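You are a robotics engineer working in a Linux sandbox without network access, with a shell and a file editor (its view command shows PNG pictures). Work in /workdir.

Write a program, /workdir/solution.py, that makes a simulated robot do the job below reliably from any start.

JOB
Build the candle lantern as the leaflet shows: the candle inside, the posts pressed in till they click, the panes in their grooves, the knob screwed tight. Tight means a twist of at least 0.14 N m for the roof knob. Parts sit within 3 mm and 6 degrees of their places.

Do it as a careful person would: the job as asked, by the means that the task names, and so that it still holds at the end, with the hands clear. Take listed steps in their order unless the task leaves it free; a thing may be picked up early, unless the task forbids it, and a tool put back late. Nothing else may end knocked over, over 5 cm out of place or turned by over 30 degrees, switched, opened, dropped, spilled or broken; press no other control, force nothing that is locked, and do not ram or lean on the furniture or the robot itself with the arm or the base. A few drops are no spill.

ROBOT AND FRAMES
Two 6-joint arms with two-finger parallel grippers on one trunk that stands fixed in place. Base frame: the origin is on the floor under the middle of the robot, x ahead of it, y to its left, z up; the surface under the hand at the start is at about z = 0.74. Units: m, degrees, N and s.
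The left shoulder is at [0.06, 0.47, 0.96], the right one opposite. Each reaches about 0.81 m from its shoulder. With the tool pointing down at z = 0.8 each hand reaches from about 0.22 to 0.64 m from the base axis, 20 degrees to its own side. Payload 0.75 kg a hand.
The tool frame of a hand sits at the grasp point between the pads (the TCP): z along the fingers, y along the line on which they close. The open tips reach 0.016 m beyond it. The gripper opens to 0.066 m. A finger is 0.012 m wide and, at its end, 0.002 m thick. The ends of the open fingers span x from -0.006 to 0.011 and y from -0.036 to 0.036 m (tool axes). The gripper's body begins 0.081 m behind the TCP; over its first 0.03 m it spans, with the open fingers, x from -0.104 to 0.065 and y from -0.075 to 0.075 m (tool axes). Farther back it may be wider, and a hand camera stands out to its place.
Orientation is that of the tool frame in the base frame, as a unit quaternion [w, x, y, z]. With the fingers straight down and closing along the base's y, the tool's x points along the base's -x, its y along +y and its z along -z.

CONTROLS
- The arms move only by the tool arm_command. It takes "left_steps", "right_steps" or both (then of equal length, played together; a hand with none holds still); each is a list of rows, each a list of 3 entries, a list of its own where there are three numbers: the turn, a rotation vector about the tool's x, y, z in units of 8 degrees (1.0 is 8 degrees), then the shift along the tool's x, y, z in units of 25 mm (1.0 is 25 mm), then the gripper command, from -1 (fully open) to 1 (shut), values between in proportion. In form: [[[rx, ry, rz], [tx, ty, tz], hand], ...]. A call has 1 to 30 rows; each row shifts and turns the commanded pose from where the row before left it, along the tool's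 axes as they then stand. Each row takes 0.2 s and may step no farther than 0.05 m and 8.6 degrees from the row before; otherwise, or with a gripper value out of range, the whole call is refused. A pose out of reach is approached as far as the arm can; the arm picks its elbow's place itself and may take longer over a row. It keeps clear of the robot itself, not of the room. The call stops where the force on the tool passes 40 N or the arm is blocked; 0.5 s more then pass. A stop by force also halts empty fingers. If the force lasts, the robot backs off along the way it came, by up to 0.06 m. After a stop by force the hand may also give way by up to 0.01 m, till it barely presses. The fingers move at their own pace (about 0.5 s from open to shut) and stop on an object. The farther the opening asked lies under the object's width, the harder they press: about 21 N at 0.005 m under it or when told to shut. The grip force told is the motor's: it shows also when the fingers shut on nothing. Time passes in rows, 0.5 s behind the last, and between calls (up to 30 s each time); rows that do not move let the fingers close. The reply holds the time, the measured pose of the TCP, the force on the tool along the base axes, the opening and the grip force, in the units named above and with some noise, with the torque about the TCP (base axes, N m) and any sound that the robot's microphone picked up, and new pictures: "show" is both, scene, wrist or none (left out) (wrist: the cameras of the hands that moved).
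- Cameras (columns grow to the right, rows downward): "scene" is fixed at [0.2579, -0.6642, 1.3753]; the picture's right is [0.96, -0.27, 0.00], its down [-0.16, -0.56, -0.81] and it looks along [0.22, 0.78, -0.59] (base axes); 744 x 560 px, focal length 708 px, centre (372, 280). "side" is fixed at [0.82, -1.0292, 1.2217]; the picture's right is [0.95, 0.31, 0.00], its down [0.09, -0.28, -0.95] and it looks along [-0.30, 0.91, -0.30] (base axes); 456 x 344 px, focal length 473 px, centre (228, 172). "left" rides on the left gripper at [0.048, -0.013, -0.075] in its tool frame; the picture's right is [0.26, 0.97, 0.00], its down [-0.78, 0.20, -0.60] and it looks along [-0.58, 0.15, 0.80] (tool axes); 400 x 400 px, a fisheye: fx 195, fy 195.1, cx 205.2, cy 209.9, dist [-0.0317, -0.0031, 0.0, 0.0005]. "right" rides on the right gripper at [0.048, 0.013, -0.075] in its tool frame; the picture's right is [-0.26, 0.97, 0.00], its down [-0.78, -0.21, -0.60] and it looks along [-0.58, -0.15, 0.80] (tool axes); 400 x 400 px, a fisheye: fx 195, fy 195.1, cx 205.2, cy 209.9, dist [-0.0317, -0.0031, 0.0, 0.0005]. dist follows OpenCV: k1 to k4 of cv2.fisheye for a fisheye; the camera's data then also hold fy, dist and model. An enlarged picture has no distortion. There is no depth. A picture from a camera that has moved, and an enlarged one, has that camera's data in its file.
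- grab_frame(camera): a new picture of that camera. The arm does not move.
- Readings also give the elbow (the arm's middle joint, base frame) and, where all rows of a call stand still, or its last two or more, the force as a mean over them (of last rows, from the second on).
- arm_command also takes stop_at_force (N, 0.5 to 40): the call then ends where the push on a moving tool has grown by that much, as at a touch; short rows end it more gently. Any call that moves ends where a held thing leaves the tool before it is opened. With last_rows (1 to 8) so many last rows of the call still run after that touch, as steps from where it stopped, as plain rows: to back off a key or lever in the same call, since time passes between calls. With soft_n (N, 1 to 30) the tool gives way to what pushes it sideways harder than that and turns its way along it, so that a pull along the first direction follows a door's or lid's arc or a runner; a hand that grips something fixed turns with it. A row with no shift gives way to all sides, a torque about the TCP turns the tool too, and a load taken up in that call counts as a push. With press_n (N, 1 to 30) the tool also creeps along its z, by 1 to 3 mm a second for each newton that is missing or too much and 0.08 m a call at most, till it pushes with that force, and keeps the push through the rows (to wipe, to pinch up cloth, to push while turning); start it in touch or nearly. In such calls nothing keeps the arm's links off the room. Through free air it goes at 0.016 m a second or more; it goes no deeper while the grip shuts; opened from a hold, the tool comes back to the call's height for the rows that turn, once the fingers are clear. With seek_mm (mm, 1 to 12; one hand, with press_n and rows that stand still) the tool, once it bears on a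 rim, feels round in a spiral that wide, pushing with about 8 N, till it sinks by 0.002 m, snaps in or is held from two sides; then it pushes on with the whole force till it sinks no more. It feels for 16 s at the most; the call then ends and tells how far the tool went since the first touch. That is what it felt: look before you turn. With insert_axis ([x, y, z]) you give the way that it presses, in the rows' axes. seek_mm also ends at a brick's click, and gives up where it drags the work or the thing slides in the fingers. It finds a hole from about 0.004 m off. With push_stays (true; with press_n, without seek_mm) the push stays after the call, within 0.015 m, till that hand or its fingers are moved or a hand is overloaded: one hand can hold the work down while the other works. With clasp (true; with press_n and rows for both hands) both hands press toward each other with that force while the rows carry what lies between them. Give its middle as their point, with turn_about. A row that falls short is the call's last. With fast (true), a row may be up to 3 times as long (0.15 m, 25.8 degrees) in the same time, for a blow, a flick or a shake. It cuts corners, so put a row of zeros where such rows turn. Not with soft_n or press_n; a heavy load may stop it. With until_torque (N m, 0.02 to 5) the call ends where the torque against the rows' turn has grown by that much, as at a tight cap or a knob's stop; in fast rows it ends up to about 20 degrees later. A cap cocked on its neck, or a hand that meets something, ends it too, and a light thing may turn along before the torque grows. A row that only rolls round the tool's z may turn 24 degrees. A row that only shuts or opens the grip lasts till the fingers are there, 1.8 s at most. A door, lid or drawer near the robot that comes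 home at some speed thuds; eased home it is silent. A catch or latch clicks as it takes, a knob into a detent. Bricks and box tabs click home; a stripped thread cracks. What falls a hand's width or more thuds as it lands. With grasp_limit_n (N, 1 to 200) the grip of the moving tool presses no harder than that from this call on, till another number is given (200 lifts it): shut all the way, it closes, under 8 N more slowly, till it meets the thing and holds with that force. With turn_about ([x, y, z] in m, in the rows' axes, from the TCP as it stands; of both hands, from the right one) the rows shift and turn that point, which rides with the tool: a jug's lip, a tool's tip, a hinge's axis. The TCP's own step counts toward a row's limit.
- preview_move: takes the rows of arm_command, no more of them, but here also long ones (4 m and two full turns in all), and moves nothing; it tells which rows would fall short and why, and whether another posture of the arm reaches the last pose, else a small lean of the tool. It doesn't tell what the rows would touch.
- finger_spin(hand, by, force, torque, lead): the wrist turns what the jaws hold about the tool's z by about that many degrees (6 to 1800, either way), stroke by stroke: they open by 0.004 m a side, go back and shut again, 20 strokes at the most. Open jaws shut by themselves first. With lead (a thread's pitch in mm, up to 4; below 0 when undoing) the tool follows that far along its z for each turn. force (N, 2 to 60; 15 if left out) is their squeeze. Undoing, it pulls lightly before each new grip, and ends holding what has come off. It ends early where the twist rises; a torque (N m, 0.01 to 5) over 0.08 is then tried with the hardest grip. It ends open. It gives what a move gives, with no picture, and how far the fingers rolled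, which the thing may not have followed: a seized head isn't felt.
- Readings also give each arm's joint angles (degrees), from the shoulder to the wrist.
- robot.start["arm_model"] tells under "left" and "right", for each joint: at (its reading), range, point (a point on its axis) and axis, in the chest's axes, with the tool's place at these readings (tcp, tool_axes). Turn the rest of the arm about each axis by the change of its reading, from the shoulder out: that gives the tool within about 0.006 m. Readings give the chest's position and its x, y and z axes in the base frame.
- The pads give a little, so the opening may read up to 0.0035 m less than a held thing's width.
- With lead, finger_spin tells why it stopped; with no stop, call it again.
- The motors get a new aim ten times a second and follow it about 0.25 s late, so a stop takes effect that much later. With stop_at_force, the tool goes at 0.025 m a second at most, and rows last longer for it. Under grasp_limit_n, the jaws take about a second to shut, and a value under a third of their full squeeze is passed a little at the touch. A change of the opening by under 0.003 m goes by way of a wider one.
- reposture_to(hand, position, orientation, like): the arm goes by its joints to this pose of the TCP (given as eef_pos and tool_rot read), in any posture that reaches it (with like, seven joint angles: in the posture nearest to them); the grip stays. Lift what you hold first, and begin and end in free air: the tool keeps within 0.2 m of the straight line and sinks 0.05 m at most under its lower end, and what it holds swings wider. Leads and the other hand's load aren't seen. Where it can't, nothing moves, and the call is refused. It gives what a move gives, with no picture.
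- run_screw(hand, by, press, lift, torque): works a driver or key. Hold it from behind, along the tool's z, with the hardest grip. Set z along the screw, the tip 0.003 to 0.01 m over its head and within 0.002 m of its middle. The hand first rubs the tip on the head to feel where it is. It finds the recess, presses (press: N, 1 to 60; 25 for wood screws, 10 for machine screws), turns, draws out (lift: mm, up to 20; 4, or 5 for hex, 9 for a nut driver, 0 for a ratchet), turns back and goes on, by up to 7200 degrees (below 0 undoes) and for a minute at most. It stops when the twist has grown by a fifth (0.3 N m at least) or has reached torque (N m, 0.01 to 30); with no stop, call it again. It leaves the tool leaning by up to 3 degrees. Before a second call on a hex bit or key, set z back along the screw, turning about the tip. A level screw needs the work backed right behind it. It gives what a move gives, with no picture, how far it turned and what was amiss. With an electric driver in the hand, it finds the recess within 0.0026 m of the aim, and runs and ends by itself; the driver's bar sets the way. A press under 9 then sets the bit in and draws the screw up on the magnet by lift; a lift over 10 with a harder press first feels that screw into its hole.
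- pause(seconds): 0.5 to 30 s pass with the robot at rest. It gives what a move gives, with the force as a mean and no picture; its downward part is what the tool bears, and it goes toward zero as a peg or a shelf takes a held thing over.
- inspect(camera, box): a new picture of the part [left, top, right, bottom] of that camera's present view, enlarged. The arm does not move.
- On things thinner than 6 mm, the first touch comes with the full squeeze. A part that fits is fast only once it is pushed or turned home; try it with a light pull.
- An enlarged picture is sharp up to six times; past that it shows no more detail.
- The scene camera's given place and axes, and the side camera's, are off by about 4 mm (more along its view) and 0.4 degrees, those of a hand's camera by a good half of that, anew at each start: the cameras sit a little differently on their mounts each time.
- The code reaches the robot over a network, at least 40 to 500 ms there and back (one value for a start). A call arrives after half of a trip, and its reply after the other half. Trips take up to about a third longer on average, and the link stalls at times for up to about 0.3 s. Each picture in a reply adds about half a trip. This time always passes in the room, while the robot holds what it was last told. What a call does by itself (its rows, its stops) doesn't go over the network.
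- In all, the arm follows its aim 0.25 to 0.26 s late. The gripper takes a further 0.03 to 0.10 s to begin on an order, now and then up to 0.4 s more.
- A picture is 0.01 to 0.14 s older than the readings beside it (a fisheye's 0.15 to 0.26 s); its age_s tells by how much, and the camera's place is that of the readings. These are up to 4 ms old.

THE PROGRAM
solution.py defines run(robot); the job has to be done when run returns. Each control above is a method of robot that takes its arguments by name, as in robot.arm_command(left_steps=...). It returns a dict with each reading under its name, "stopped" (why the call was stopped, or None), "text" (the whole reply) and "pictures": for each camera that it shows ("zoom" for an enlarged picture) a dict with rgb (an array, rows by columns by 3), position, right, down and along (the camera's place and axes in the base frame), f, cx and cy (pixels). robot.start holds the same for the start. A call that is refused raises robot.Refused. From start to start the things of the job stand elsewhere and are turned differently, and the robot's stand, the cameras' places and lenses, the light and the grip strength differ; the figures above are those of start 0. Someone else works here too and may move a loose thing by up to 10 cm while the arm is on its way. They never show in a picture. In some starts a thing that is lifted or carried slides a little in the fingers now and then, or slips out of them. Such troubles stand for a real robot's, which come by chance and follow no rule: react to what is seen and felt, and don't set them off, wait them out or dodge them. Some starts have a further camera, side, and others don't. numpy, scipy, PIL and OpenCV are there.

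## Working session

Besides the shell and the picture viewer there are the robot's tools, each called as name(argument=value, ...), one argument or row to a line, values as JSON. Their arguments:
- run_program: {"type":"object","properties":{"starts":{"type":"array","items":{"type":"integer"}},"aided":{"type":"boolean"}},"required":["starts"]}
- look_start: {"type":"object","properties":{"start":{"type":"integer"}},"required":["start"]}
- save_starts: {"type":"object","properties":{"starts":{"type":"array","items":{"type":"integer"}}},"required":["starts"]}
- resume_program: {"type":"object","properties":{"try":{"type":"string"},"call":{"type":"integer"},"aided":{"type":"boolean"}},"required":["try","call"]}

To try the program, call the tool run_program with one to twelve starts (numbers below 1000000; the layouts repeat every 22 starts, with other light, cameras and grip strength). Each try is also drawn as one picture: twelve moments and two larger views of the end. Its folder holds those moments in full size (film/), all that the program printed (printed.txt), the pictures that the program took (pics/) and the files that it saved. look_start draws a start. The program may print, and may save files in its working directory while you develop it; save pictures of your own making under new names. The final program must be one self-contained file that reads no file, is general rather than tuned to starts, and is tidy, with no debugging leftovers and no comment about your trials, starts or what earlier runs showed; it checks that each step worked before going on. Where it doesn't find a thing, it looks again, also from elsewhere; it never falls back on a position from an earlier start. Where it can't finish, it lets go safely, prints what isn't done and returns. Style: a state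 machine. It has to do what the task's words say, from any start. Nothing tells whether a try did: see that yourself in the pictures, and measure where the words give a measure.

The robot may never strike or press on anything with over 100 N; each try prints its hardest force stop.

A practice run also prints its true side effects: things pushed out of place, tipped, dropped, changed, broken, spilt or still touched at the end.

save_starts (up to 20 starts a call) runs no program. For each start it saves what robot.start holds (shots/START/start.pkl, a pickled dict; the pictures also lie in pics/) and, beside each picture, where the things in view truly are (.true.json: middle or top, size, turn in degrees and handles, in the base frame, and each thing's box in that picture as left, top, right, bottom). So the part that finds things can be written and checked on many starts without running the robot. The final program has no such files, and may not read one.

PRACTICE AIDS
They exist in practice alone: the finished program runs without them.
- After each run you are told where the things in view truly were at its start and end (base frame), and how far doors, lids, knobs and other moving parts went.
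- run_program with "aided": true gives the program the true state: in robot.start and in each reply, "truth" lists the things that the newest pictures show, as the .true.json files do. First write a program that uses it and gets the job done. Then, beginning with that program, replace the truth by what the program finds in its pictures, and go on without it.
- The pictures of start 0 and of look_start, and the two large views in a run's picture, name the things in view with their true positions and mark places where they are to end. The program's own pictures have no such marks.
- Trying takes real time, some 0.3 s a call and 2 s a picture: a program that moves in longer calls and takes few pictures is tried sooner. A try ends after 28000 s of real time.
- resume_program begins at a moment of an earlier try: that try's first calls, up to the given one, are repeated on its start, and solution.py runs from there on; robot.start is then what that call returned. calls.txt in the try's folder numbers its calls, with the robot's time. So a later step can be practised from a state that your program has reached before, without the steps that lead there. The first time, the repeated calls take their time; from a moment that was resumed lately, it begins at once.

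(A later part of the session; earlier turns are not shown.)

```bash
cd /workdir && grep -n "" runs/049_start245/log.txt | sed -n '/ 322/,$p' | cut -c1-170 | head -330
```

```text
335:== state 322 decide t=678.7 cpu=88
336:-- fetch #322 t=678.7
337:  plan pane seat 0.92 left [562.7 240.6 820.0] yaw 0.0 lean [0. 0.] -> [312.1 55.5 838.0] yaw 0.0 lean [0. 0.]
338:  track pane rack 0.97 0.6 248 [-0.61 -0.28  0.47] [-0.01  0.01  0.12]
339:  other base 0.53 586
340:  other post rack 0.79 93
341:    settle 2 [-1.8 -1.   0.8] [-25. -29.  46.   1.  73.  58.] [ 0.06  1.8  -0.86 -0.13  0.32 -0.1 ] [-0.9  1.1 -0.4]
342:    settle 3 [ 0.7 -0.7  1.9] [-25. -29.  46.   1.  73.  57.] [ 0.07  1.84 -0.78 -0.11  0.28 -0.11] [-2.9  2.2 -0.6]
343:  pinch pane miss [ 0.7 -0.7  1.9] opening 2.0
344:  hold 0.72 0.51 95 [ 0.65 -0.77  0.34] [ 0.01 -0.21  0.04] 2.0
345:   slid? 0.8 0.58 [12.21 -1.18 -5.21] [ 0.28 -2.58  0.04]
346:-- carry #331 t=694.5
347:  easiest 1 (np.float64(0.5717362415228954), 0)
348:-- align #333 t=704.6
349:  track base 0.89 0.55 1621 [-0.52 -0.29  0.27] [-0.07 -0.    0.01]
350:  hold 0.69 0.41 150 [-0.01  0.22  1.11] [-0.85 -0.41  0.04] 2.0
351:   slid? 0.81 0.61 [ 4.34  0.55 -7.43] [ 0.08  5.92 -0.42]
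352:  easiest 1 (np.float64(0.48773033556995066), 0)
353:    settle 2 [-2.6 -2.1  0.3] [-59. -50.  61.  -0.  77.  38.] [ 0.41  1.44 -0.55  0.33  0.06 -0.14] [ 0.7 -0.1 -2. ]
354:    settle 3 [-3.  -1.3  0.3] [-59. -50.  62.  -0.  76.  38.] [ 0.51  1.44 -0.52  0.4  -0.02 -0.14] [ 5.9 -8.4  1.5]
355:  track base 0.91 0.59 1578 [ 0.1  -0.23  0.27] [-0.11 -0.02  0.01]
356:  hold 0.52 0.27 222 [-0.26  0.4  -0.34] [ 0.11 -0.14 -0.18] 2.0
357:   slid? 0.69 0.54 [7.72 0.07 1.12] [-0.15  5.9  -0.23]
358:  easiest 1 None
359:  easiest 4 None
360:  easiest 2 (np.float64(0.4625682147001094), 1)
361:-- carry #340 t=711.4
362:-- align #342 t=727.2
363:  track pane rack 0.98 0.67 360 [1.22 2.08 0.53] [-0.03  0.    0.25]
364:  hold 0.48 0.32 214 [-0.23 -0.6   0.56] [-0.81 -0.6  -0.12] 2.0
365:   slid? 0.61 0.64 [ 7.79 -1.12 16.91] [ 0.65  2.53 -0.73]
366:  easiest 1 (np.float64(0.8540662631317301), 0)
367:    settle 2 [0.2 0.7 3.1] [ -26.  -29.   42.   11.   86. -123.] [ 0.09  1.67 -0.41 -0.26  0.24 -0.02] [ 4.6 -0.7 -2.7]
368:    settle 3 [1.1 0.3 2.7] [ -26.  -30.   42.   11.   86. -124.] [ 0.07  1.8  -0.41 -0.27  0.26 -0.02] [-5.4  3.2 -3. ]
369:  track pane rack 0.96 0.67 327 [-0.27 -0.07  0.38] [-0.03  0.01 -0.07]
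370:  hold 0.54 0.38 258 [ 0.28  0.54 -0.46] [ 0.15  0.28 -0.08] 2.0
371:   slid? 0.57 0.64 [ 3.05  0.22 -9.34] [ 0.07  5.01 -0.68]
372:    settle 2 [-0.5  2.  -0.4] [ -26.  -29.   42.   11.   86. -124.] [-0.05  1.85 -0.49 -0.33  0.28 -0.  ] [-3.   1.1 -1.7]
373:    settle 3 [-0.3  0.3 -0. ] [ -26.  -29.   42.   11.   86. -124.] [-0.06  1.86 -0.52 -0.32  0.29 -0.03] [ 0.4 -0.5 -1.8]
374:  aligned 0.58 [-0.31  0.31 -0.01] off [ 0.35  0.27 24.01] [0.05 0.05 0.09]
375:-- insert #352 t=740.8
376:  lower 0.0 push None: [ 2.22  6.31 15.1 ] [ 1.11 -0.69 -0.23] [-2.3  0.7  6. ] 2.3
377:  lower 0.0 push 5: [ 5.63  4.91 13.61] [ 1.66 -0.49 -0.44] [-1.3 -0.3 19. ] 2.0
378:  lower -5.0 push 5: [ 7.94  5.34 13.3 ] [ 2.03 -0.76 -0.63] [ 1.9 -2.9 22.1] 2.0
379:retry: pane 1
380:-- align #356 t=752.5
381:  track pane rack 0.97 0.65 354 [ 0.04 -1.16  0.41] [-0.02  0.02 -0.04]
382:  hold 0.63 0.43 263 [ 0.03  0.82 -0.33] [ 0.38  0.17 -0.01] 2.0
383:   slid? 0.7 0.67 [ 3.98 -0.62 -3.41] [-0.43  4.36 -0.09]
384:  track pane rack 0.92 0.67 340 [-0.29  0.18  0.47] [ 0.03  0.01 -0.01]
385:  hold 0.46 0.34 253 [ 0.35  1.09 -0.36] [-0.11  0.3   0.1 ] 2.0
386:   slid? 0.57 0.57 [  2.41   0.31 -12.31] [-0.85  1.85  0.47]
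387:    settle 2 [-0.   0.1 -1.2] [ -26.  -29.   41.   11.   86. -124.] [-0.11  1.61 -0.78 -0.29  0.52 -0.  ] [-12.3   5.8  -1.8]
388:  aligned 0.81 [-0.02  0.06 -1.22] off [ 0.07  0.02 25.22] [-0.08  0.02 -0.02]
389:-- insert #363 t=761.3
390:  lower 0.0 push None: [ 1.44  5.56 13.53] [ 1.5  -0.11 -0.38] [ 8.1 -4.9 12.9] 2.5
391:  lower 0.0 push 5: [ 3.64  4.43 12.93] [ 1.49 -0.42 -0.29] [-8.   2.4 20.1] 2.2
392:  lower -5.0 push 5: [ 7.45  4.32 12.21] [ 1.67 -0.85 -0.55] [-2.1 -1.3 23.2] 2.2
393:retry: pane 2
394:-- align #367 t=772.7
395:  track pane rack 0.98 0.67 328 [ 0.49 -0.94  0.5 ] [-0.03  0.01 -0.17]
396:  hold 0.56 0.35 256 [-0.21  0.33 -0.45] [ 0.37  0.15 -0.1 ] 2.2
397:   slid? 0.68 0.65 [ 5.77 -0.19 -1.87] [ 0.21  5.76 -0.3 ]
398:  easiest 1 (np.float64(0.6091208432057883), 0)
399:    settle 2 [-0.4  0.8 -0.4] [ -27.  -27.   37.   15.   91. -124.] [-0.16  1.51 -1.03 -0.19  0.67 -0.06] [-7.8  2.9 -1.1]
400:  track pane rack 0.99 0.66 356 [ 0.15 -0.19  0.36] [-0.01  0.02  0.07]
401:  hold 0.43 0.34 266 [-0.48  0.38  0.09] [-0.54 -0.01  0.08] 2.2
402:   slid? 0.56 0.63 [ 1.63 -0.4  -7.11] [-0.71  4.32 -0.08]
403:    settle 2 [-0.7 -0.2 -1.9] [ -27.  -27.   38.   16.   90. -124.] [-0.14  1.42 -1.31 -0.11  0.75 -0.03] [-15.2   8.2  -0.7]
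404:    settle 3 [-0.4  0.8 -0.1] [ -27.  -27.   38.   15.   90. -124.] [-0.13  1.43 -1.37 -0.17  0.73  0.02] [-0.5 -1.   2.4]
405:    settle 4 [-0.4  0.7 -0. ] [ -27.  -27.   39.   16.   89. -124.] [-0.16  1.42 -1.34 -0.15  0.65  0.02] [ 2.  -1.3  2.3]
406:    settle 5 [-0.8  0.5  0.3] [ -27.  -27.   38.   16.   90. -124.] [-0.17  1.46 -1.41 -0.12  0.64 -0.01] [14.4 -7.7  5.9]
407:    settle 6 [-0.4  0.3 -0. ] [ -27.  -27.   38.   16.   90. -124.] [-0.18  1.47 -1.45 -0.11  0.63  0.02] [-5.8  3.  -0.6]
408:  aligned 1.32 [-0.39  0.33 -0.04] off [ 1.57  0.27 24.04] [ 0.02  0.03 -0.13]
409:  track pane rack 0.66 0.61 334 [0.27 0.43 1.27] [ 0.06 -0.03 -0.12]
410:  hold 0.36 0.39 276 [-1.12  1.12 -0.51] [ 0.14  0.17 -0.16] 2.2
411:   slid? 0.49 0.63 [ 3.39  0.23 -2.31] [-0.15  4.66 -0.11]
412:    settle 2 [ 0.2 -0.6 -0.6] [ -27.  -26.   37.   15.   91. -124.] [-0.14  1.35 -1.34 -0.13  0.75  0.04] [-3.7  1.5  2.1]
413:    settle 3 [ 0.2 -0.8 -0.5] [ -27.  -26.   37.   15.   91. -124.] [-0.12  1.31 -1.3  -0.12  0.76  0.04] [ 5.2 -2.2  5.6]
414:    settle 4 [ 0.2 -0.7 -0.6] [ -27.  -26.   37.   16.   91. -124.] [-0.11  1.27 -1.26 -0.08  0.75  0.06] [-7.   4.2  2.5]
415:    settle 5 [-0.8 -0.6 -0.5] [ -27.  -26.   37.   15.   91. -124.] [-0.09  1.26 -1.29 -0.06  0.75  0.09] [12.7 -6.9  7.2]
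416:    settle 6 [ 0.1 -0.8 -0.8] [ -27.  -27.   38.   15.   90. -124.] [-0.07  1.18 -1.21 -0.05  0.72  0.05] [-6.5  2.8  1.5]
417:  aligned 0.74 [ 0.11 -0.82 -0.82] off [ 0.37 -0.08 24.82] [ 0.28 -0.12  0.17]
418:-- insert #387 t=800.5
419:  lower 0.0 push None: [ 1.19  8.53 23.94] [ 1.89 -0.51 -0.4 ] [-8.3  3.5 23.3] 2.8
420:  lower 0.0 push 5: [11.88  3.37 14.09] [ 2.06 -0.7  -1.22] [12.8 -8.4 27.2] 1.9
421:  lower -5.0 push 5: [15.77  2.81 12.65] [ 2.21 -1.03 -1.07] [-5.8 -0.8 26.6] 1.9
422:retry: pane 3
423:-- align #391 t=813.3
424:  track pane rack 0.98 0.66 333 [0.59 1.4  0.25] [-0.06  0.02  0.49]
425:  hold 0.5 0.43 275 [-0.9   1.14 -0.27] [-0.51  0.    0.03] 1.9
426:   slid? 0.56 0.54 [ 0.24  0.38 -5.98] [-0.74 -3.42  0.38]
427:    settle 2 [ 1.  -2.1  3.1] [ -27.  -27.   38.   16.   91. -124.] [-0.12  1.86 -1.11 -0.12  0.5  -0.15] [-7.7  4.  -1.8]
428:    settle 3 [0.9 0.2 2.9] [ -27.  -27.   39.   15.   90. -124.] [-0.12  2.   -1.07 -0.2   0.45 -0.17] [-2.8  2.4 -2.3]
429:  track pane rack 0.98 0.66 339 [ 0.06 -0.02  0.53] [-0.02  0.01  0.06]
430:  hold 0.56 0.4 275 [-0.57  0.33 -0.08] [-0.16  0.    0.02] 1.9
431:   slid? 0.65 0.67 [ 4.8  -0.48 -2.08] [-0.45  5.05 -0.05]
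432:  easiest 1 (np.float64(0.5734022893695199), 0)
433:  track pane rack 0.98 0.66 367 [-0.07  0.01  0.56] [ 0.01  0.   -0.03]
434:  hold 0.44 0.33 326 [ 0.32 -0.34  0.22] [-0.61  0.1   0.72] 1.9
435:   slid? 0.59 0.62 [ 6.01 -1.08  1.86] [-0.08  5.6  -0.06]
436:  aligned 1.17 [ 0.16  0.03 -0.34] off [-0.81  0.72 24.34] [-0.05 -0.2  -0.27]
437:-- insert #403 t=829.1
438:  lower 0.0 push None: [ 0.61  7.81 22.35] [ 1.82 -0.35 -0.78] [-0.1 -1.2 18. ] 2.5
439:  lower 0.0 push 5: [ 0.77  7.04 22.05] [ 1.75 -0.11 -0.77] [ 2.1 -4.5 29.9] 2.2
440:  lower -5.0 push 5: [ 2.71  8.13 21.77] [ 2.4  -0.32 -0.73] [-4.5  0.3 31.8] 2.1
441:retry: pane 4
442:-- align #407 t=841.6
443:  track pane rack 0.77 0.64 365 [-0.16 -1.19  0.3 ] [ 0.02  0.05 -0.21]
444:  hold 0.47 0.39 323 [-0.42 -0.83 -0.14] [-0.18 -0.01  0.39] 2.4
445:   slid? 0.52 0.5 [ 8.61 -1.66  3.8 ] [-0.29  5.61  0.56]
446:  track pane rack 0.99 0.67 367 [0.43 0.63 0.54] [0.01 0.   0.09]
447:  hold 0.45 0.39 322 [-0.04  0.06  0.22] [-0.88 -0.14  0.58] 2.4
448:   slid? 0.56 0.62 [ 6.06 -1.09  2.44] [ 0.2   5.63 -0.12]
449:    settle 2 [-0.2  0.1 -0.5] [ -28.  -27.   39.   20.   91. -126.] [-0.12  2.1  -1.35 -0.17  0.57  0.05] [ 8.3 -4.2 -0.1]
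450:  aligned 1.27 [-0.19  0.14 -0.45] off [ 0.17 -1.03 24.45] [ 0.07 -0.14  0.04]
451:  track pane rack 0.98 0.66 354 [-0.05 -0.07  0.67] [ 0. -0.  0.]
452:  hold 0.39 0.31 330 [-0.72 -0.13  0.04] [-0.54  0.14  0.91] 2.4
453:   slid? 0.55 0.62 [ 6.23 -0.98  2.64] [0.07 5.52 0.35]
454:  aligned 0.2 [-0.22 -0.06 -1.1 ] off [-0.03 -0.97 25.1 ] [ 0.24 -0.43 -0.4 ]
455:-- insert #416 t=850.9
456:  lower 0.0 push None: [ 1.23  4.15 24.22] [ 1.59 -0.11 -0.74] [-13.1   6.5  18.5] 2.3
457:  lower 0.0 push 5: [ 4.19  4.38 23.7 ] [ 2.07 -0.17 -0.76] [-13.2   4.9  28.9] 2.2
458:  lower -5.0 push 5: [11.51  3.13 21.85] [ 2.45 -0.69 -1.08] [-12.3   2.4  29.5] 2.1
459:retry: pane 5
460:-- align #420 t=865.7
461:  track pane rack 0.99 0.67 370 [-0.01 -0.35  0.6 ] [ 0.01  0.   -0.11]
462:  hold 0.55 0.39 324 [-0.56 -0.73 -0.05] [-0.01  0.21  0.54] 2.1
463:   slid? 0.6 0.62 [ 6.11 -1.75  3.15] [-0.36  5.06  0.92]
464:    settle 2 [-0.7  0.6 -1.6] [ -28.  -25.   35.   20.   95. -125.] [-0.15  2.04 -1.7  -0.23  0.53  0.07] [ 7.1 -4.1  1. ]
465:  track pane rack 0.99 0.66 372 [0.04 0.03 0.49] [ 0.01  0.01 -0.02]
466:  hold 0.57 0.41 323 [-0.64 -0.57 -0.11] [-0.11  0.24  0.52] 2.1
467:   slid? 0.61 0.52 [ 6.1  -1.61  3.04] [-0.49  5.34  0.85]
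468:    settle 2 [ 1.6 -0.5 -2. ] [ -28.  -25.   37.   20.   94. -126.] [-0.14  2.2  -1.56 -0.3   0.76  0.01] [-11.2   7.   -1.9]
469:    settle 3 [0.6 0.2 0.4] [ -28.  -25.   36.   20.   94. -126.] [-0.16  2.22 -1.55 -0.31  0.79 -0.07] [-6.8  3.6 -2.2]
470:    settle 4 [-0.6 -0.3 -0.8] [ -28.  -25.   36.   20.   93. -126.] [-0.15  2.18 -1.55 -0.31  0.79 -0.09] [-3.   1.1 -0.9]
471:    settle 5 [-0.7  0.5 -0.6] [ -28.  -25.   36.   20.   94. -126.] [-0.15  2.18 -1.6  -0.3   0.78 -0.08] [ 2.  -1.5 -1.1]
472:    settle 6 [-0.6  0.4 -0.6] [ -28.  -25.   36.   20.   94. -126.] [-0.15  2.16 -1.63 -0.3   0.76 -0.07] [ 5.  -2.7 -0.8]
473:  aligned 0.2 [-0.63  0.42 -0.61] off [ 1.31  1.44 24.61] [ 0.09 -0.07 -0.05]
474:-- insert #432 t=882.1
475:  lower 0.0 push None: [-9.35  6.76  4.82] [0.38 0.68 0.7 ] [-6.7  6.1  3.7] 2.1
476:  lower 0.0 push 5: [-15.79   7.85  -1.68] [-0.19  1.14  1.4 ] [-12.3  10.8   9.9] 2.1
477:  lower -5.0 push 5: [-14.2    9.52  -2.19] [0.48 0.67 1.2 ] [ 6.6 -0.1  7.5] 2.1
478:-- release #435 t=890.8
479:  track pane rack 0.93 0.66 156 [-2.89 -0.73  0.17] [-0.   -0.   -0.47]
480:  seated 0.38 118 [ 0.22 -2.78  0.36] [-4.85 -0.73  2.67] match 0.5
481:release: the pane does not sit right
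482:== state 439 recover t=896.8 cpu=120
483:  review base 0.56 4461 [-0.4  -0.16  0.35] [-0.08  0.05  0.07]
484:  review frame 0.7 1681 [-0.06 -0.27  0.3 ] [-0.01  0.01 -0.04]
485:  review roof 0.65 2135 [ 0.06  0.47 -0.11] [ 0.   -0.02  0.03]
486:  review post rack 0.59 283 [-0.39 -0.8   0.11] [ 0.   -0.01  0.35]
487:  review pane rack 0.6 1503 [-0.35 -1.05  0.36] [-0.   -0.02  0.02]
488:  review knob 0.6 816 [-0.07  0.24 -0.08] [ 0. -0. -0.]
489:  seek pane 0.29 972 [  0.97  -0.99 -14.27] [ 3.18 -5.61 -2.78]
490:  seek pane 0.29 964 [ -1.31   1.42 -14.1 ] [-2.75  5.8  -3.05]
491:  find pane [(0.31, 'pane rack'), (0.31, 'pane rack')]
492:recover: not found: pane
493:== state 458 recover t=939.0 cpu=122
494:  review base 0.55 5288 [-0.15 -0.02 -0.02] [-0.09  0.02 -0.08]
495:  review frame 0.67 1696 [ 0.22  0.38 -0.07] [-0.01 -0.01  0.11]
496:  review roof 0.65 2122 [-0.03 -0.16 -0.01] [-0.02 -0.03  0.02]
497:  review post rack 0.59 376 [-0.95 -0.12 -0.14] [ 0.01 -0.03  0.13]
498:  review pane rack 0.6 860 [-0.47  0.06 -0.06] [ 0.   -0.01  0.25]
499:  review knob 0.59 826 [ 0.22 -0.19 -0.12] [ 0. -0.  0.]
500:  seek pane 0.4 487 [ 0.56 -0.43 -1.47] [ 4.27 -1.68 -1.59]
501:  seek pane 0.4 489 [-0.36  0.51 -1.5 ] [-4.2   1.35 -1.42]
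502:  find pane [(0.47, 'pane rack'), (0.47, 'pane rack')]
503:== state 479 decide t=994.0 cpu=123
504:-- fetch #479 t=994.0
505:  plan pane seat 0.25 left [573.4 221.8 832.6] yaw -106.6 lean [ -1.  -12.3] -> [311.6 45.9 850.0] yaw -96.8 lean [-1.2 -9.9]
506:  track pane rack 0.95 0.6 224 [0.02 0.34 0.13] [-0.   -0.   -0.19]
507:    settle 2 [-0.1  0.2  2.5] [-22. -31.  41. -11.  77.  64.] [-0.3   1.64 -0.57  0.12 -0.11 -0.46] [-2.8  0.9 -1.1]
508:    settle 2 [-1.5  2.2 -1.3] [-22. -28.  43. -11.  72.  65.] [-0.27  1.72 -1.14  0.14  0.16 -0.43] [ 8.5 -2.8  0.8]
509:    settle 3 [-0.9 -0.8  0.5] [-22. -28.  44. -11.  73.  65.] [-0.24  1.8  -1.25  0.2   0.23 -0.47] [10.2 -3.9 -0.2]
510:  pinch pane miss [-0.9 -0.8  0.5] opening 0.2
511:fetch: the fingers missed the pane
512:== state 489 recover t=1018.0 cpu=123
513:  review base 0.55 6378 [ 0.22 -0.21  0.32] [-0.09  0.01 -0.01]
514:  review frame 0.67 2000 [ 0.09 -0.39  0.21] [-0.02 -0.04 -0.1 ]
515:  review roof 0.65 1761 [ 0.45 -0.26  0.32] [-0.01 -0.03 -0.14]
516:  review post rack 0.56 353 [ 0.87 -0.05  0.07] [ 0.01 -0.   -0.1 ]
517:  review pane rack 0.61 1511 [ 0.03 -0.51  0.44] [-0.03 -0.03 -0.01]
518:  review knob 0.54 739 [ 0.13 -0.18 -0.11] [ 0. -0. -0.]
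519:  seek pane 0.3 1076 [ 0.02  2.34 -1.34] [ 2.41  0.7  -2.32]
520:  seek pane 0.33 401 [ 3.63 -1.02 -4.18] [-0.25 -1.45 -2.57]
521:  find pane [(0.3, 'pane rack'), (0.4, 'base')]
522:== state 508 decide t=1056.8 cpu=125
523:-- fetch #508 t=1056.8
524:  plan pane seat 0.54 left [307.3 52.0 840.1] yaw 42.6 lean [-1.7  0.9] -> [312.9 54.7 838.0] yaw 0.0 lean [0. 0.]
525:  track base 0.94 0.63 659 [ 0.85 -0.08  0.08] [-0.05 -0.02  0.03]
526:    settle 2 [-2.7  1.4  0.7] [-59. -46.  65.   0.  74.  39.] [-0.19  1.66 -0.79  0.22 -0.11 -0.34] [ 3.7 -5.7 -0.1]
527:    settle 2 [ 1.  -1.1 -1.3] [-59. -43.  69.   0.  67.  39.] [ 0.01  1.42 -0.66  0.4   0.27 -0.22] [-5.7  8.5 -0.7]
528:    settle 3 [0.  0.4 0.8] [-59. -43.  69.   0.  67.  39.] [ 0.01  1.49 -0.71  0.36  0.29 -0.25] [-1.   2.  -0.2]
529:  pinch pane miss [0.  0.4 0.8] opening 0.0
530:fetch: the fingers missed the pane
531:== state 517 recover t=1081.1 cpu=126
532:  review base 0.56 3470 [-0.93  0.42  0.01] [-0.09  0.01  0.05]
533:  review frame 0.7 1449 [ 0.09  0.29 -0.11] [-0.03 -0.    0.05]
534:  review roof 0.65 2104 [-0.42  0.25  0.01] [-0.01 -0.01  0.07]
535:  review post rack 0.58 300 [-0.72  0.15 -0.02] [ 0.01 -0.02  0.24]
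536:  review pane rack 0.61 905 [-0.03  0.2   0.1 ] [-0.02 -0.02  0.11]
537:  review knob 0.59 821 [-0.18  0.35 -0.15] [ 0. -0.  0.]
538:  seek pane 0.23 262 [-1.93 -1.52  0.43] [-0.62  3.56  5.58]
539:  seek pane 0.28 267 [ 2.84  1.81 -1.73] [ 2.7  -1.18  1.35]
540:  find pane [(0.39, 'base'), (0.28, 'base')]
541:== state 537 decide t=1127.3 cpu=127
542:-- fetch #537 t=1127.3
543:  plan pane seat 0.52 left [298.0 56.4 843.1] yaw -165.0 lean [-5.2 -6. ] -> [311.5 46.0 842.0] yaw -96.7 lean [-1.2 -9.9]
544:  track base 0.92 0.63 872 [ 0.61 -0.01  0.13] [-0.04 -0.01 -0.11]
545:    settle 2 [-0.   2.2 -1.3] [-57. -51.  73.  -7.  67.  43.] [-0.01  1.33 -0.74  0.27 -0.03 -0.12] [ 1.6 -4.   1.5]
546:    settle 2 [ 1.  -0.8  3.3] [-57. -47.  76.  -8.  60.  44.] [-0.02  1.8  -0.9   0.34  0.04 -0.26] [-1.1  1.2 -1.1]
547:    settle 3 [0.2 0.4 3.5] [-57. -47.  76.  -8.  60.  44.] [-0.02  1.99 -0.9   0.29 -0.01 -0.23] [ 3.4 -5.3 -1.7]
548:  pinch pane miss [0.2 0.4 3.5] opening 0.1
549:fetch: the fingers missed the pane
550:== state 546 recover t=1150.7 cpu=128
551:  review base 0.55 7115 [-0.61  0.17 -0.09] [-0.02  0.02  0.05]
552:  review frame 0.67 1962 [-0.35  0.37 -0.28] [ 0.02 -0.   -0.05]
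553:  review roof 0.65 1827 [-0.16 -0.45 -0.12] [-0.02 -0.03 -0.  ]
554:  review post rack 0.57 401 [ 0.74  0.1  -0.13] [ 0.01 -0.01 -0.3 ]
555:  review pane rack 0.61 1292 [ 0.36  0.14 -0.38] [-0.01 -0.02  0.03]
556:  review knob 0.55 755 [-0.13 -0.15 -0.23] [ 0. -0.  0.]
557:  seek pane 0.46 889 [-5.99 -0.14  1.47] [ 4.6   3.26 -1.39]
558:  seek pane 0.38 462 [ 0.51 -3.62 -1.89] [-1.6  -2.4  -4.31]
559:  find pane [(0.46, 'base'), (0.38, 'base')]
560:== state 566 decide t=1194.4 cpu=130
561:-- fetch #566 t=1194.4
562:  plan pane seat 0.51 right [305.0 66.3 840.3] yaw 166.7 lean [-7.5 11.1] -> [312.8 58.2 838.0] yaw 83.2 lean [1.2 9.9]
563:  track base 0.92 0.62 826 [-1.12  0.26 -0.88] [-0.14  0.03 -0.11]
564:    settle 2 [-0.3  1.1 -0.7] [ 61. -30.  35.  14.  78. -24.] [-0.03  1.01 -0.28 -0.11  0.22  0.18] [-1.1 -1.  -1.3]
565:    settle 2 [-1.2  0.3 -1.8] [ 61. -27.  40.  14.  71. -26.] [-0.15  0.49 -0.35 -0.14  0.32  0.25] [ 0.5  1.  -0.8]
566:    settle 3 [-0.3  0.8 -1.1] [ 61. -27.  40.  14.  71. -26.] [-0.18  0.44 -0.33 -0.11  0.38  0.28] [-5.6 -9.1  0.8]
567:  pinch pane miss [-0.3  0.8 -1.1] opening 0.1
568:fetch: the fingers missed the pane
569:== state 574 recover t=1211.1 cpu=130
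570:  review base 0.55 4699 [ 1.22 -0.47  0.18] [-0.08  0.01  0.14]
571:  review frame 0.72 1845 [ 0.03 -0.47  0.13] [ 0.   -0.01  0.05]
572:  review roof 0.65 2170 [0.22 0.29 0.01] [-0.  0.  0.]
573:  review post rack 0.55 306 [-0.1   0.04 -0.07] [ 0.01 -0.02  0.19]
574:  review pane rack 0.62 1107 [-0.13 -0.15  0.15] [-0.02 -0.06 -0.11]
575:  review knob 0.58 804 [-0.23 -0.17 -0.08] [ 0. -0.  0.]
576:  seek pane 0.34 504 [-0.99 -0.33  0.08] [ 0.89 -1.76  1.2 ]
577:  seek pane 0.28 321 [ 4.72  0.47 -4.76] [ 1.38 -2.12  0.66]
578:  find pane [(0.36, 'base'), (0.32, 'base')]
579:== state 594 decide t=1255.0 cpu=133
580:-- fetch #594 t=1255.0
581:  plan pane seat 0.65 left [603.8 244.7 820.0] yaw -82.5 lean [ 1.3 -9.9] -> [312.6 55.0 838.0] yaw -96.7 lean [-1.2 -9.9]
582:  track pane rack 0.98 0.63 261 [0.02 0.12 0.04] [-0.    0.   -0.07]
583:    settle 2 [-0.6 -1.1  2.3] [-20. -25.  31.  -8.  81.  64.] [-0.26  1.59 -0.77  0.07 -0.07 -0.4 ] [11.1 -3.8  1.6]
584:    settle 2 [-1.5  0.2 -2.2] [-20. -23.  35.  -8.  74.  65.] [-0.29  1.59 -1.34  0.05  0.21 -0.31] [ 1.3 -0.7  2.1]
585:    settle 3 [ 0.3  0.7 -0.9] [-20. -23.  36.  -8.  74.  65.] [-0.31  1.59 -1.44  0.    0.36 -0.3 ] [-10.7   4.6   1. ]
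586:  pinch pane miss [ 0.3  0.7 -0.9] opening 1.6
587:  hold 0.99 0.56 103 [ 0.75 -0.84  0.09] [-0.14  0.12 -0.07] 1.6
588:-- carry #606 t=1282.1
589:-- align #608 t=1291.6
590:  track base 0.89 0.59 1707 [-0.12  0.23  0.18] [-0.08  0.02  0.01]
591:  hold 0.92 0.51 297 [ 0.16 -0.31 -0.16] [-0.21 -0.38 -0.13] 1.6
592:    settle 2 [-0.4 -1.3 -1.7] [-57. -56.  69.  -5.  71.  42.] [-0.12  1.48 -0.9   0.31  0.18 -0.09] [ 0.2 -1.9  2.6]
593:  track base 0.87 0.58 1648 [ 0.28 -0.29  0.27] [-0.07  0.02  0.01]
594:  hold 0.93 0.53 296 [ 0.5  -0.22 -0.57] [-0.3  -0.49 -0.3 ] 1.6
595:    settle 2 [ 0.   0.7 -0.2] [-57. -56.  69.  -6.  70.  43.] [-0.07  1.43 -0.87  0.29  0.16 -0.1 ] [0.4 0.7 1.6]
596:    settle 3 [ 0.9 -0.9  0.8] [-57. -56.  70.  -5.  70.  42.] [-0.07  1.46 -0.82  0.28  0.18 -0.14] [-5.1  7.4 -1.9]
597:    settle 4 [-0.3  0.8  0.8] [-57. -56.  70.  -6.  70.  43.] [-0.06  1.49 -0.79  0.26  0.1  -0.16] [ 1.  -2.8  0.9]
598:    settle 5 [ 0.  -1.2  1. ] [-57. -55.  69.  -5.  70.  42.] [-0.06  1.52 -0.76  0.3   0.13 -0.21] [-3.3  4.  -1.5]
599:    settle 6 [0.2 0.1 0.5] [-57. -56.  69.  -5.  70.  42.] [-0.07  1.54 -0.74  0.3   0.11 -0.24] [ 1.2 -2.8  1.2]
600:  aligned 0.14 [0.24 0.08 0.51] off [ -0.1    0.23 107.49] [0.01 0.   0.16]
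601:-- insert #620 t=1305.1
602:  lower 91.0 push None: [-1.26 -1.3  93.4 ] [-0.02  0.32  0.29] [ 1.7 -1.7  3.1] 1.6
603:  track base 0.87 0.6 1545 [-0.04  0.25  0.12] [-0.05 -0.02 -0.02]
604:  hold 0.94 0.56 298 [ 0.55 -0.37 -0.97] [ 0.37 -0.45 -0.18] 1.6
605:  entered [-1.07 -0.58 93.8 ] [0.61 0.28 0.08]
606:  lower 51.0 push None: [-0.93 -0.18 54.06] [ 0.06  0.21 -0.15] [-4.7  6.1  2.2] 1.6
607:  lower 2.0 push None: [-0.67 -0.31  6.33] [ 0.16  0.17 -0.03] [-2.5  4.   4.1] 1.6
608:  lower 0.0 push None: [-0.57 -0.33  2.62] [ 0.08  0.08 -0.1 ] [-2.4  3.   4.9] 1.6
609:  lower 0.0 push 5: [-0.03 -0.68  0.41] [-0.08 -0.09 -0.08] [-2.4  3.3  8.7] 1.6
610:-- release #627 t=1318.0
611:  track base 0.92 0.62 847 [ 0.02 -0.16  0.13] [-0.07 -0.03  0.08]
612:  seated 0.99 109 [ 0.22 -0.58 -0.38] [-0.34 -0.21 -0.11] match 0.63
613:== state 631 decide t=1324.2 cpu=134
614:decide: no way found to go on with the pane
615:== state 631 recover t=1324.2 cpu=134
616:  review base 0.54 4789 [-0.02  0.11  0.1 ] [-0.03  0.01 -0.04]
617:  review frame 0.71 1686 [-0.02  0.12  0.08] [ 0.    0.01 -0.02]
618:  review roof 0.65 2131 [-0.16 -0.08 -0.06] [-0.01  0.    0.01]
619:  review post rack 0.57 293 [ 0.45 -0.05  0.02] [ 0.01 -0.01 -0.2 ]
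620:  review pane rack 0.62 1309 [ 4.24  8.3  -0.01] [-0.01  0.01  0.19]
621:  review knob 0.59 787 [ 0.08  0.3  -0.16] [ 0. -0. -0.]
622:  seek pane 0.42 488 [-2.4   0.27 -0.85] [ 3.62 -0.39  0.92]
623:  find pane [(0.43, 'base')]
624:== state 650 decide t=1367.2 cpu=136
625:-- fetch #650 t=1367.2
626:  plan pane seat 0.06 left [310.5 54.3 850.5] yaw -160.6 lean [-14.  -18.2] -> [371.8 94.1 849.9] yaw -6.7 lean [19.5 -2.3]
627:  track base 0.91 0.6 875 [ 0.09 -0.16  0.2 ] [-0.1  -0.03  0.03]
628:    settle 2 [-2.   0.6  0.8] [-50. -50.  76. -25.  63.  57.] [-0.21  1.72 -1.07  0.3   0.05 -0.34] [ 3.4 -4.4 -0.2]
629:  pinch pane miss [-0.5 -0.1  1. ] opening 5.3
630:  hold 0.42 0.23 146 [ 1.37 -0.61 -0.25] [-0.35  1.09  0.02] 3.3
631:   slid? 0.62 0.49 [-3.98  1.1  12.79] [ -0.36 -15.27   0.01]
632:-- carry #660 t=1392.2
633:  easiest 1 (np.float64(0.9828552824075006), 0)
634:-- align #661 t=1399.7
635:  track base 0.87 0.5 1358 [7.13 7.46 0.31] [-0.1  0.  -4.8]
636:  hold 0.43 0.27 281 [ 0.36 -0.63 -0.06] [0.19 0.53 0.62] 2.0
637:   slid? 0.92 0.53 [ -4.79  -1.65 -11.78] [ 0.15 14.53 -0.23]
638:  easiest 1 (np.float64(0.7862321433766608), 0)
639:    settle 2 [ 1.  -1.7 -0.1] [-56. -63.  79.  16.  62. -50.] [-0.13  2.28 -0.61  0.04  0.14  0.02] [-0.5  0.7 -3.2]
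640:    settle 3 [ 0.4 -0.5 -1.2] [-56. -63.  79.  16.  62. -50.] [-0.12  2.18 -0.58  0.02  0.18 -0.06] [-0.3  0.2 -1.6]
641:  track base 0.9 0.59 1506 [0.09 0.02 0.19] [-0.14 -0.01  0.09]
642:  hold 0.95 0.64 318 [ 0.21  0.11 -0.26] [-0.03 -0.02  0.06] 2.0
643:    settle 2 [-0.8  1.9 -1.7] [-56. -62.  79.  16.  61. -51.] [-0.12  1.89 -0.6   0.02  0.25 -0.06] [ 2.9 -3.3 -0.2]
644:    settle 3 [-1.1  0.7 -1.2] [-56. -62.  79.  16.  61. -51.] [-0.09  1.86 -0.65 -0.01  0.22 -0.07] [ 0.6 -1.4  0.1]
645:    settle 4 [-0.5 -0.6  0.5] [-56. -62.  79.  16.  61. -51.] [-0.07  1.88 -0.63  0.02  0.21 -0.08] [ 0.9 -1.1 -0.2]
646:    settle 5 [-0.2 -0.4 -0.4] [-56. -62.  79.  16.  61. -51.] [-0.07  1.86 -0.64  0.04  0.23 -0.11] [-0.4  0.  -0.7]
647:  aligned 0.19 [-0.22 -0.37 -0.41] off [ -0.14  -0.41 108.41] [-0.05  0.05  0.16]
648:-- insert #673 t=1416.7
649:  lower 91.0 push None: [ -2.09   4.57 101.33] [ 0.42  0.92 -0.59] [-6.8  4.8  9.4] 2.0
650:  lower 91.0 push 3: [ 0.19 -0.95 87.12] [-0.09 -0.05 -0.  ] [ 0.7 -2.4  3.4] 2.2
651:  track base 0.92 0.61 1492 [ 0.17 -0.47  0.26] [-0.18 -0.02 -0.06]
652:  hold 0.98 0.65 281 [-0.31 -0.23 -0.19] [-0.17  0.07  0.18] 2.2
653:  entered [ 0.32 -0.69 87.23] [-0.25 -0.14 -0.01]
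654:  lower 51.0 push None: [-0.56  0.69 49.94] [-0.11  0.11 -0.15] [ 0.3 -0.4  0.8] 2.2
655:  lower 2.0 push None: [0.02 0.57 1.85] [-0.27  0.   -0.24] [-2.1  2.2  1.4] 2.2
656:  lower 0.0 push None: [0.09 0.57 1.27] [-0.13 -0.09 -0.14] [-1.4  0.9  1.6] 2.2
657:  lower 0.0 push 5: [-0.56  0.9   0.66] [ 0.06  0.26 -0.17] [-0.6 -0.5  5.6] 2.2
658:  lower -5.0 push 5: [-1.23  0.96  0.44] [ 0.01  0.5  -0.29] [-6.6  8.6 16.8] 2.2
659:-- release #682 t=1433.5
660:  track base 0.94 0.61 1002 [0.48 0.82 0.04] [ 0.   -0.02  0.17]
661:  seated 0.97 108 [-0.11  0.42  0.08] [-0.32 -0.46  0.01] match 0.62
662:== state 686 decide t=1438.9 cpu=140
663:-- fetch #686 t=1438.9
664:  plan frame seat 0.9 right [404.3 -99.8 758.7] yaw 74.9 lean [2.6 9.6] -> [306.2 67.2 884.7] yaw 78.7 lean [1.9 9.8]
```

```bash
cd /workdir && cat src/40_arm.py | sed -n 1,300p
```

```text
# ---------------------------------------------------------------- the arms

UPPER_ARM, FOREARM, WRIST = 0.30594, 0.3, 0.1998
TOOL_AXES = np.array([[0, 0, 1.0], [0, 1, 0], [-1, 0, 0]])
JOINT_LOW = np.array([-150, -150, 16, -110, 14, -170]) * DEG
JOINT_HIGH = np.array([150, -9.2, 150, 110, 122, 170]) * DEG
STIFFNESS = np.array([4.0, 5.0, 4.5, 2.0, 2.8, 1.0]) / DEG
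FULL_OPENING = 0.066


class Trouble(Exception):
    """A step did not go as planned; the state machine looks again and decides anew."""


def forward(q):
    """The tool's pose from the shoulder."""
    upper = rot_z(q[0]) @ rot_y(q[1])
    lower = upper @ rot_y(q[2])
    hand = lower @ rot_x(q[3]) @ rot_y(q[4]) @ rot_x(q[5])
    return pose(UPPER_ARM * upper[:, 0] + FOREARM * lower[:, 0] + WRIST * hand[:, 0], hand @ TOOL_AXES)


def backward(T):
    """The elbow-up joint angles for a tool pose from the shoulder; the elbow is straight where it is too far."""
    x, y, z = T[:3, 3] - WRIST * T[:3, 2]
    bend = (x * x + y * y + z * z - UPPER_ARM ** 2 - FOREARM ** 2) / (2 * UPPER_ARM * FOREARM)
    elbow = math.acos(min(1.0, max(-1.0, bend)))
    swing = math.atan2(y, x)
    crook = math.atan2(FOREARM * math.sin(elbow), UPPER_ARM + FOREARM * math.cos(elbow))
    lift = -math.atan2(z, math.hypot(x, y)) - crook
    M = (rot_z(swing) @ rot_y(lift + elbow)).T @ T[:3, :3] @ TOOL_AXES.T
    return np.array([swing, lift, elbow, math.atan2(M[1, 0], -M[2, 0]), math.acos(min(1.0, max(-1.0, M[0, 0]))),
                     math.atan2(M[0, 1], M[0, 2])])


def pointing(heading, pitch=0.0):
    """The tool's axes with the fingers down, leaning by pitch toward heading and closing across it."""
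    return rot_z(heading) @ rot_y(-pitch) @ np.diag([-1.0, 1, -1])


def levers(q):
    """How the tool shifts and turns along its own axes for a turn of each joint."""
    here = forward(q)
    return np.stack([gap(here, forward(q + d)) for d in np.eye(6) * 1e-6], axis=1) / 1e-6


class Friction:
    """Learns where the joints come to rest: at their aim plus sag, short of it by drag in the way they came."""

    REVERSAL = np.array([0.08, 0.1, 0.15, 0.12, 0.15, 0.12]) * DEG
    DRIFT = np.r_[0.2, 0.4, 0.4, 0.4, 0.4, 0.4, 0.02, 0.08, 0.04, 0.02, 0.02, 0.02] * DEG
    SCATTER = np.r_[[0.5 * MM] * 3, [0.17 * DEG] * 3]

    def __init__(self):
        self.sag = np.array([0, 0.65, 0, 0, 0, 0]) * DEG
        self.drag = np.array([0.14, 0.78, 0.36, 0.2, 0.25, 0.15]) * DEG
        self.doubt = np.diag((2 * self.DRIFT) ** 2)

    def forget(self, share):
        self.doubt += np.diag(self.DRIFT ** 2) * min(share, 1.0)

    def learn(self, q, miss, ways):
        back = np.linalg.inv(levers(q))
        noise = back @ np.diag(self.SCATTER ** 2) @ back.T + np.diag((0.4 * self.REVERSAL) ** 2)
        H = np.hstack([np.eye(6), -np.diag(ways)])
        gain = self.doubt @ H.T @ np.linalg.inv(H @ self.doubt @ H.T + noise)
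        step = gain @ miss
        self.sag = np.clip(self.sag + step[:6], -5 * DEG, 5 * DEG)
        self.drag = np.clip(self.drag + step[6:], 0, 2 * DEG)
        self.doubt = self.doubt - gain @ H @ self.doubt


class Arm:
    """Moves one arm in true poses. Its flaws are the offsets of its joints, its root and its camera."""

    spread = np.r_[[3 * DEG] * 6, [3 * MM] * 3, [0.2 * DEG] * 3, [2.5 * MM] * 3, [0.3 * DEG] * 3]
    jitter = np.r_[[0.25 * MM] * 3, [0.07 * DEG] * 3]

    def __init__(self, robot, name):
        self.robot, self.name = robot, name
        self.side = 1 if name == "left" else -1
        self.shoulder = pose((0.06, 0.47 * self.side, 0.96))
        self.flaws = np.zeros(len(self.spread))
        self.held, self.holds = None, []
        self.asked = FULL_OPENING
        self.snaps, self.adrift = 0, False
        self._read(robot.start)
        self.mount = inv(self.shoulder @ forward(self.q)) @ View(robot.start["pictures"][name]).T
        self.friction = Friction()
        self.aim = self.shoulder @ forward(self.q - self.friction.sag)

    def _read(self, reply):
        w, x, y, z = reply[self.name + "_tool_rot"]
        read = pose(reply[self.name + "_eef_pos"], Rotation.from_quat([x, y, z, w]).as_matrix())
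        self.q = backward(inv(self.shoulder) @ read)
        self.opening = reply[self.name + "_gripper_width"]
        self.force = np.array(reply[self.name + "_contact_force"])  #D
        self.twist = float(np.dot(reply[self.name + "_torque"], -self.tool[:3, 2]))
        self.snaps += "snap" in reply.get("text", "")

    def tool_at(self, q, flaws=None):
        flaws = self.flaws if flaws is None else flaws
        return nudged(self.shoulder, flaws[6:12]) @ forward(q + flaws[:6])

    def camera_at(self, q, flaws=None):
        flaws = self.flaws if flaws is None else flaws
        return nudged(self.tool_at(q, flaws) @ self.mount, flaws[12:])

    @property
    def tool(self):
        return self.tool_at(self.q)

    def joints(self, T):
        """The joint angles for a true pose of the tool. Where that is too far, the elbow still stays a little bent."""
        q = backward(inv(nudged(self.shoulder, self.flaws[6:12])) @ T) - self.flaws[:6]
        return q + np.array([0, -0.5, 1, 0, -0.5, 0]) * max(0.0, 12 * DEG - q[2])

    def slack(self, T):
        """How far the joint nearest to its limit is from it, in radians; below zero out of reach."""
        q = self.joints(T)
        return float(min((q - JOINT_LOW).min(), (JOINT_HIGH - q).min()))

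    def heading_to(self, point):
        return math.atan2(point[1] - self.shoulder[1, 3], point[0] - self.shoulder[0, 3])

    # -- commands

    def _row(self, step):
        grip = float(np.clip(1 - 2 * self.asked / FULL_OPENING, -1, 1))
        return [(step[3:] / (8 * DEG)).tolist(), (step[:3] / (25 * MM)).tolist(), grip]

    def _send(self, rows, options):
        """Plays the rows. True if they ended early at the torque that the options ask for."""
        size = math.ceil(len(rows) / math.ceil(len(rows) / 30))
        for first in range(0, len(rows), size):
            try:
                reply = self.robot.arm_command(**{self.name + "_steps": rows[first:first + size]}, **options)
            except self.robot.Refused as refusal:
                self.aim = self.shoulder @ forward(self.q)
                raise Trouble(f"the {self.name} arm refused: {refusal}") from refusal
            self._read(reply)
            self.adrift |= "out of reach" in reply["text"]
            if reply["stopped"]:
                self.aim, self.adrift = self.shoulder @ forward(self.q), False
                if "until_torque" in options and "torque" in reply["stopped"]:
                    return True
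                raise Trouble(f"the {self.name} arm {reply['stopped']}")
        return False

    def _aim_at(self, path, options):
        """Aims at the joint angles of the path, one row for each, more where a step is too long."""
        rows = []
        for q in path:
            goal = self.shoulder @ forward(q - self.friction.sag)
            step = gap(self.aim, goal)
            for left in range(max(1, math.ceil(max(norm(step[:3]) / 0.048, norm(step[3:]) / (8.3 * DEG)))), 0, -1):
                step = gap(self.aim, goal) / left
                rows.append(self._row(step))
                self.aim = nudged(self.aim, step)
        self._send(rows, options)

    def _bend(self, q, force):
        """How much farther the soft joints must aim for the tool to push with that force."""
        return levers(q)[:3].T @ self.tool_at(q)[:3, :3].T @ force / STIFFNESS

    def follow(self, path, free=True, push=None, pull=None, **options):
        """Follows a path of joint angles, each aimed at beyond its friction.

        In free air the miss at its end teaches the friction, or else where the aim lies, if a row has fallen short.
        push is a force that builds up at the end of the path; pull is one that is kept up all the way.
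        """
        friction, ways, aims = self.friction, np.zeros(6), []
        for before, q in zip([self.q] + path, path):
            ways = np.clip(ways + (q - before) / friction.REVERSAL, -1, 1)
            aims.append(q + friction.drag * ways)
        friction.forget(0.004 + np.abs(path[-1] - self.q).max() / (40 * DEG))
        if pull is not None:
            aims = [aim + self._bend(path[-1], pull) for aim in aims + aims[-1:]]
        elif push is not None:
            count = 2 + int(norm(push) / 2)
            aims += [aims[-1] + self._bend(path[-1], push) * min(1.0, k / count) for k in range(1, count + 3)]
        else:
            aims += aims[-1:] * 2 + path[-1:]
        self._aim_at(aims, options)
        if free and self.adrift:
            self.aim, self.adrift = self.shoulder @ forward(self.q - friction.sag), False
            friction.forget(1.0)
        elif free:
            friction.learn(self.q, self.q - path[-1], ways)

    def haul(self, way, press):
        """Drags what the fingers pinch along tool poses, pulling the harder the more it lags. Gives the last lag.

        Far behind, it waits for the thing and bears down on it less; where the fingers climb, it bears down more.
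        """
        pull, way, waits = np.zeros(3), list(way), 0
        while way and waits < 5:
            self.follow(self.line(self.tool, way[0], 0.02), free=False, pull=pull - press * UP)
            miss = way[0][:3, 3] - self.tool[:3, 3]
            lag, climb = norm(miss[:2]), max(0.0, -miss[2] - 0.5 * MM)
            print("    haul", len(way), (miss * 1000).round(1), pull.round(1), round(press, 1), self.force, round(self.opening * 1000, 1))  #D
            press = float(np.clip(press + 2000 * climb - 2 * (lag > 0.02 and not climb), 0, 12))
            pull = pull + 280 * miss * (1, 1, 0)
            pull *= min(1.0, 22 / max(norm(pull), 1e-9))
            way, waits = (way, waits + 1) if lag > (0.024 if len(way) > 1 else 0.0045) else (way[1:], 0)
        return lag

    def roll(self, angle, step, rests=0, **options):
        """Turns the last joint alone. True if a torque that the options ask for has ended the turn."""
        count = max(1, math.ceil(abs(angle) / step))
        self.aim = self.aim @ pose(R=rot_z(angle))
        rows = [self._row(np.r_[np.zeros(5), angle / count])] * count + [self._row(np.zeros(6))] * rests
        return self._send(rows, options)

    def relax(self):
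        """Stops pushing."""
        self._aim_at([self.q] * 2, {})

    def grip(self, opening, **options):
        self.asked = min(opening, FULL_OPENING)
        self._send([self._row(np.zeros(6))] * 3, options)

    def line(self, start, end, pace):
        """Joint angles along a straight line, so many metres to the row."""
        step = gap(start, end)
        count = max(1, math.ceil(max(norm(step[:3]) / pace, norm(step[3:]) / (4 * pace))))
        return [self.joints(nudged(start, step * k / count)) for k in range(1, count + 1)]

    def glide(self, T, pace=0.01, **how):
        self.follow(self.line(self.tool, T, pace), **how)

    def settle(self, T, within, height, point=(0, 0, 0), tries=6):
        """Comes to rest at T in free air, with that point of the tool's frame so near to its place."""
        for attempt in range(tries + 1):
            miss = apply(T, point) - apply(self.tool, point)
            if attempt >= 2: print("    settle", attempt, (miss * 1000).round(1), (self.q / DEG).round(), (self.friction.sag / DEG).round(2), self.force)  #D
            if (norm(miss[:2]) < within and abs(miss[2]) < height and norm(gap(self.tool, T)[3:]) < 0.8 * DEG
                    or attempt == tries or attempt >= 3 and norm(miss) > 7 * MM):
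                return miss
            self.glide(T, 0.008)

    # -- pictures

    def hand_solids(self, T, opening):
        fingers = [(FINGERS[side], T @ pose((0, side * opening / 2, 0))) for side in (-1, 1)]
        return fingers + [(PALM, T), (LENSES[self.side], T)]

    def solids(self, q):
        """The upper arm, the forearm and the hand at those joint angles."""
        upper = self.shoulder @ pose(R=rot_z(q[0]) @ rot_y(q[1]))
        return [(LINK, upper), (LINK, upper @ pose((UPPER_ARM, 0, 0), rot_y(q[2]))),
                *self.hand_solids(self.tool_at(q), self.opening)]

    def _placed(self, data):
        view = View(data)
        view.owner, view.q = self, backward(inv(self.shoulder) @ view.T @ inv(self.mount))
        view.T = self.camera_at(view.q)
        view.blockers = self.hand_solids(self.tool_at(view.q), self.opening)[:3]
        return view

    def look(self):
        return self._placed(self.robot.grab_frame(camera=self.name)["pictures"][self.name])

    def zoom(self, view, points):
        """An enlarged picture round those points of the view."""
        return self._placed(self.robot.inspect(camera=self.name, box=view.box(points))["pictures"]["zoom"])


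class Watcher:
    """A camera that is fixed in the room. Its flaws are the error of its given pose."""

    spread = np.r_[4 * MM, 4 * MM, 8 * MM, [0.4 * DEG] * 3]
    jitter = np.r_[[0.05 * MM] * 3, [0.005 * DEG] * 3]

    def __init__(self, robot, name, arms):
        self.robot, self.name, self.arms = robot, name, arms
        self.flaws = np.zeros(6)

    def camera_at(self, given, flaws=None):
        return nudged(given, self.flaws if flaws is None else flaws)

    def _placed(self, data):
        view = View(data)
        view.owner, view.q = self, view.T
        view.T = self.camera_at(view.q)
        view.blockers = [body for arm in self.arms for body in arm.solids(arm.q)]
        return view

    def look(self):
        return self._placed(self.robot.grab_frame(camera=self.name)["pictures"][self.name])

    def zoom(self, view, points):
        return self._placed(self.robot.inspect(camera=self.name, box=view.box(points))["pictures"]["zoom"])
```

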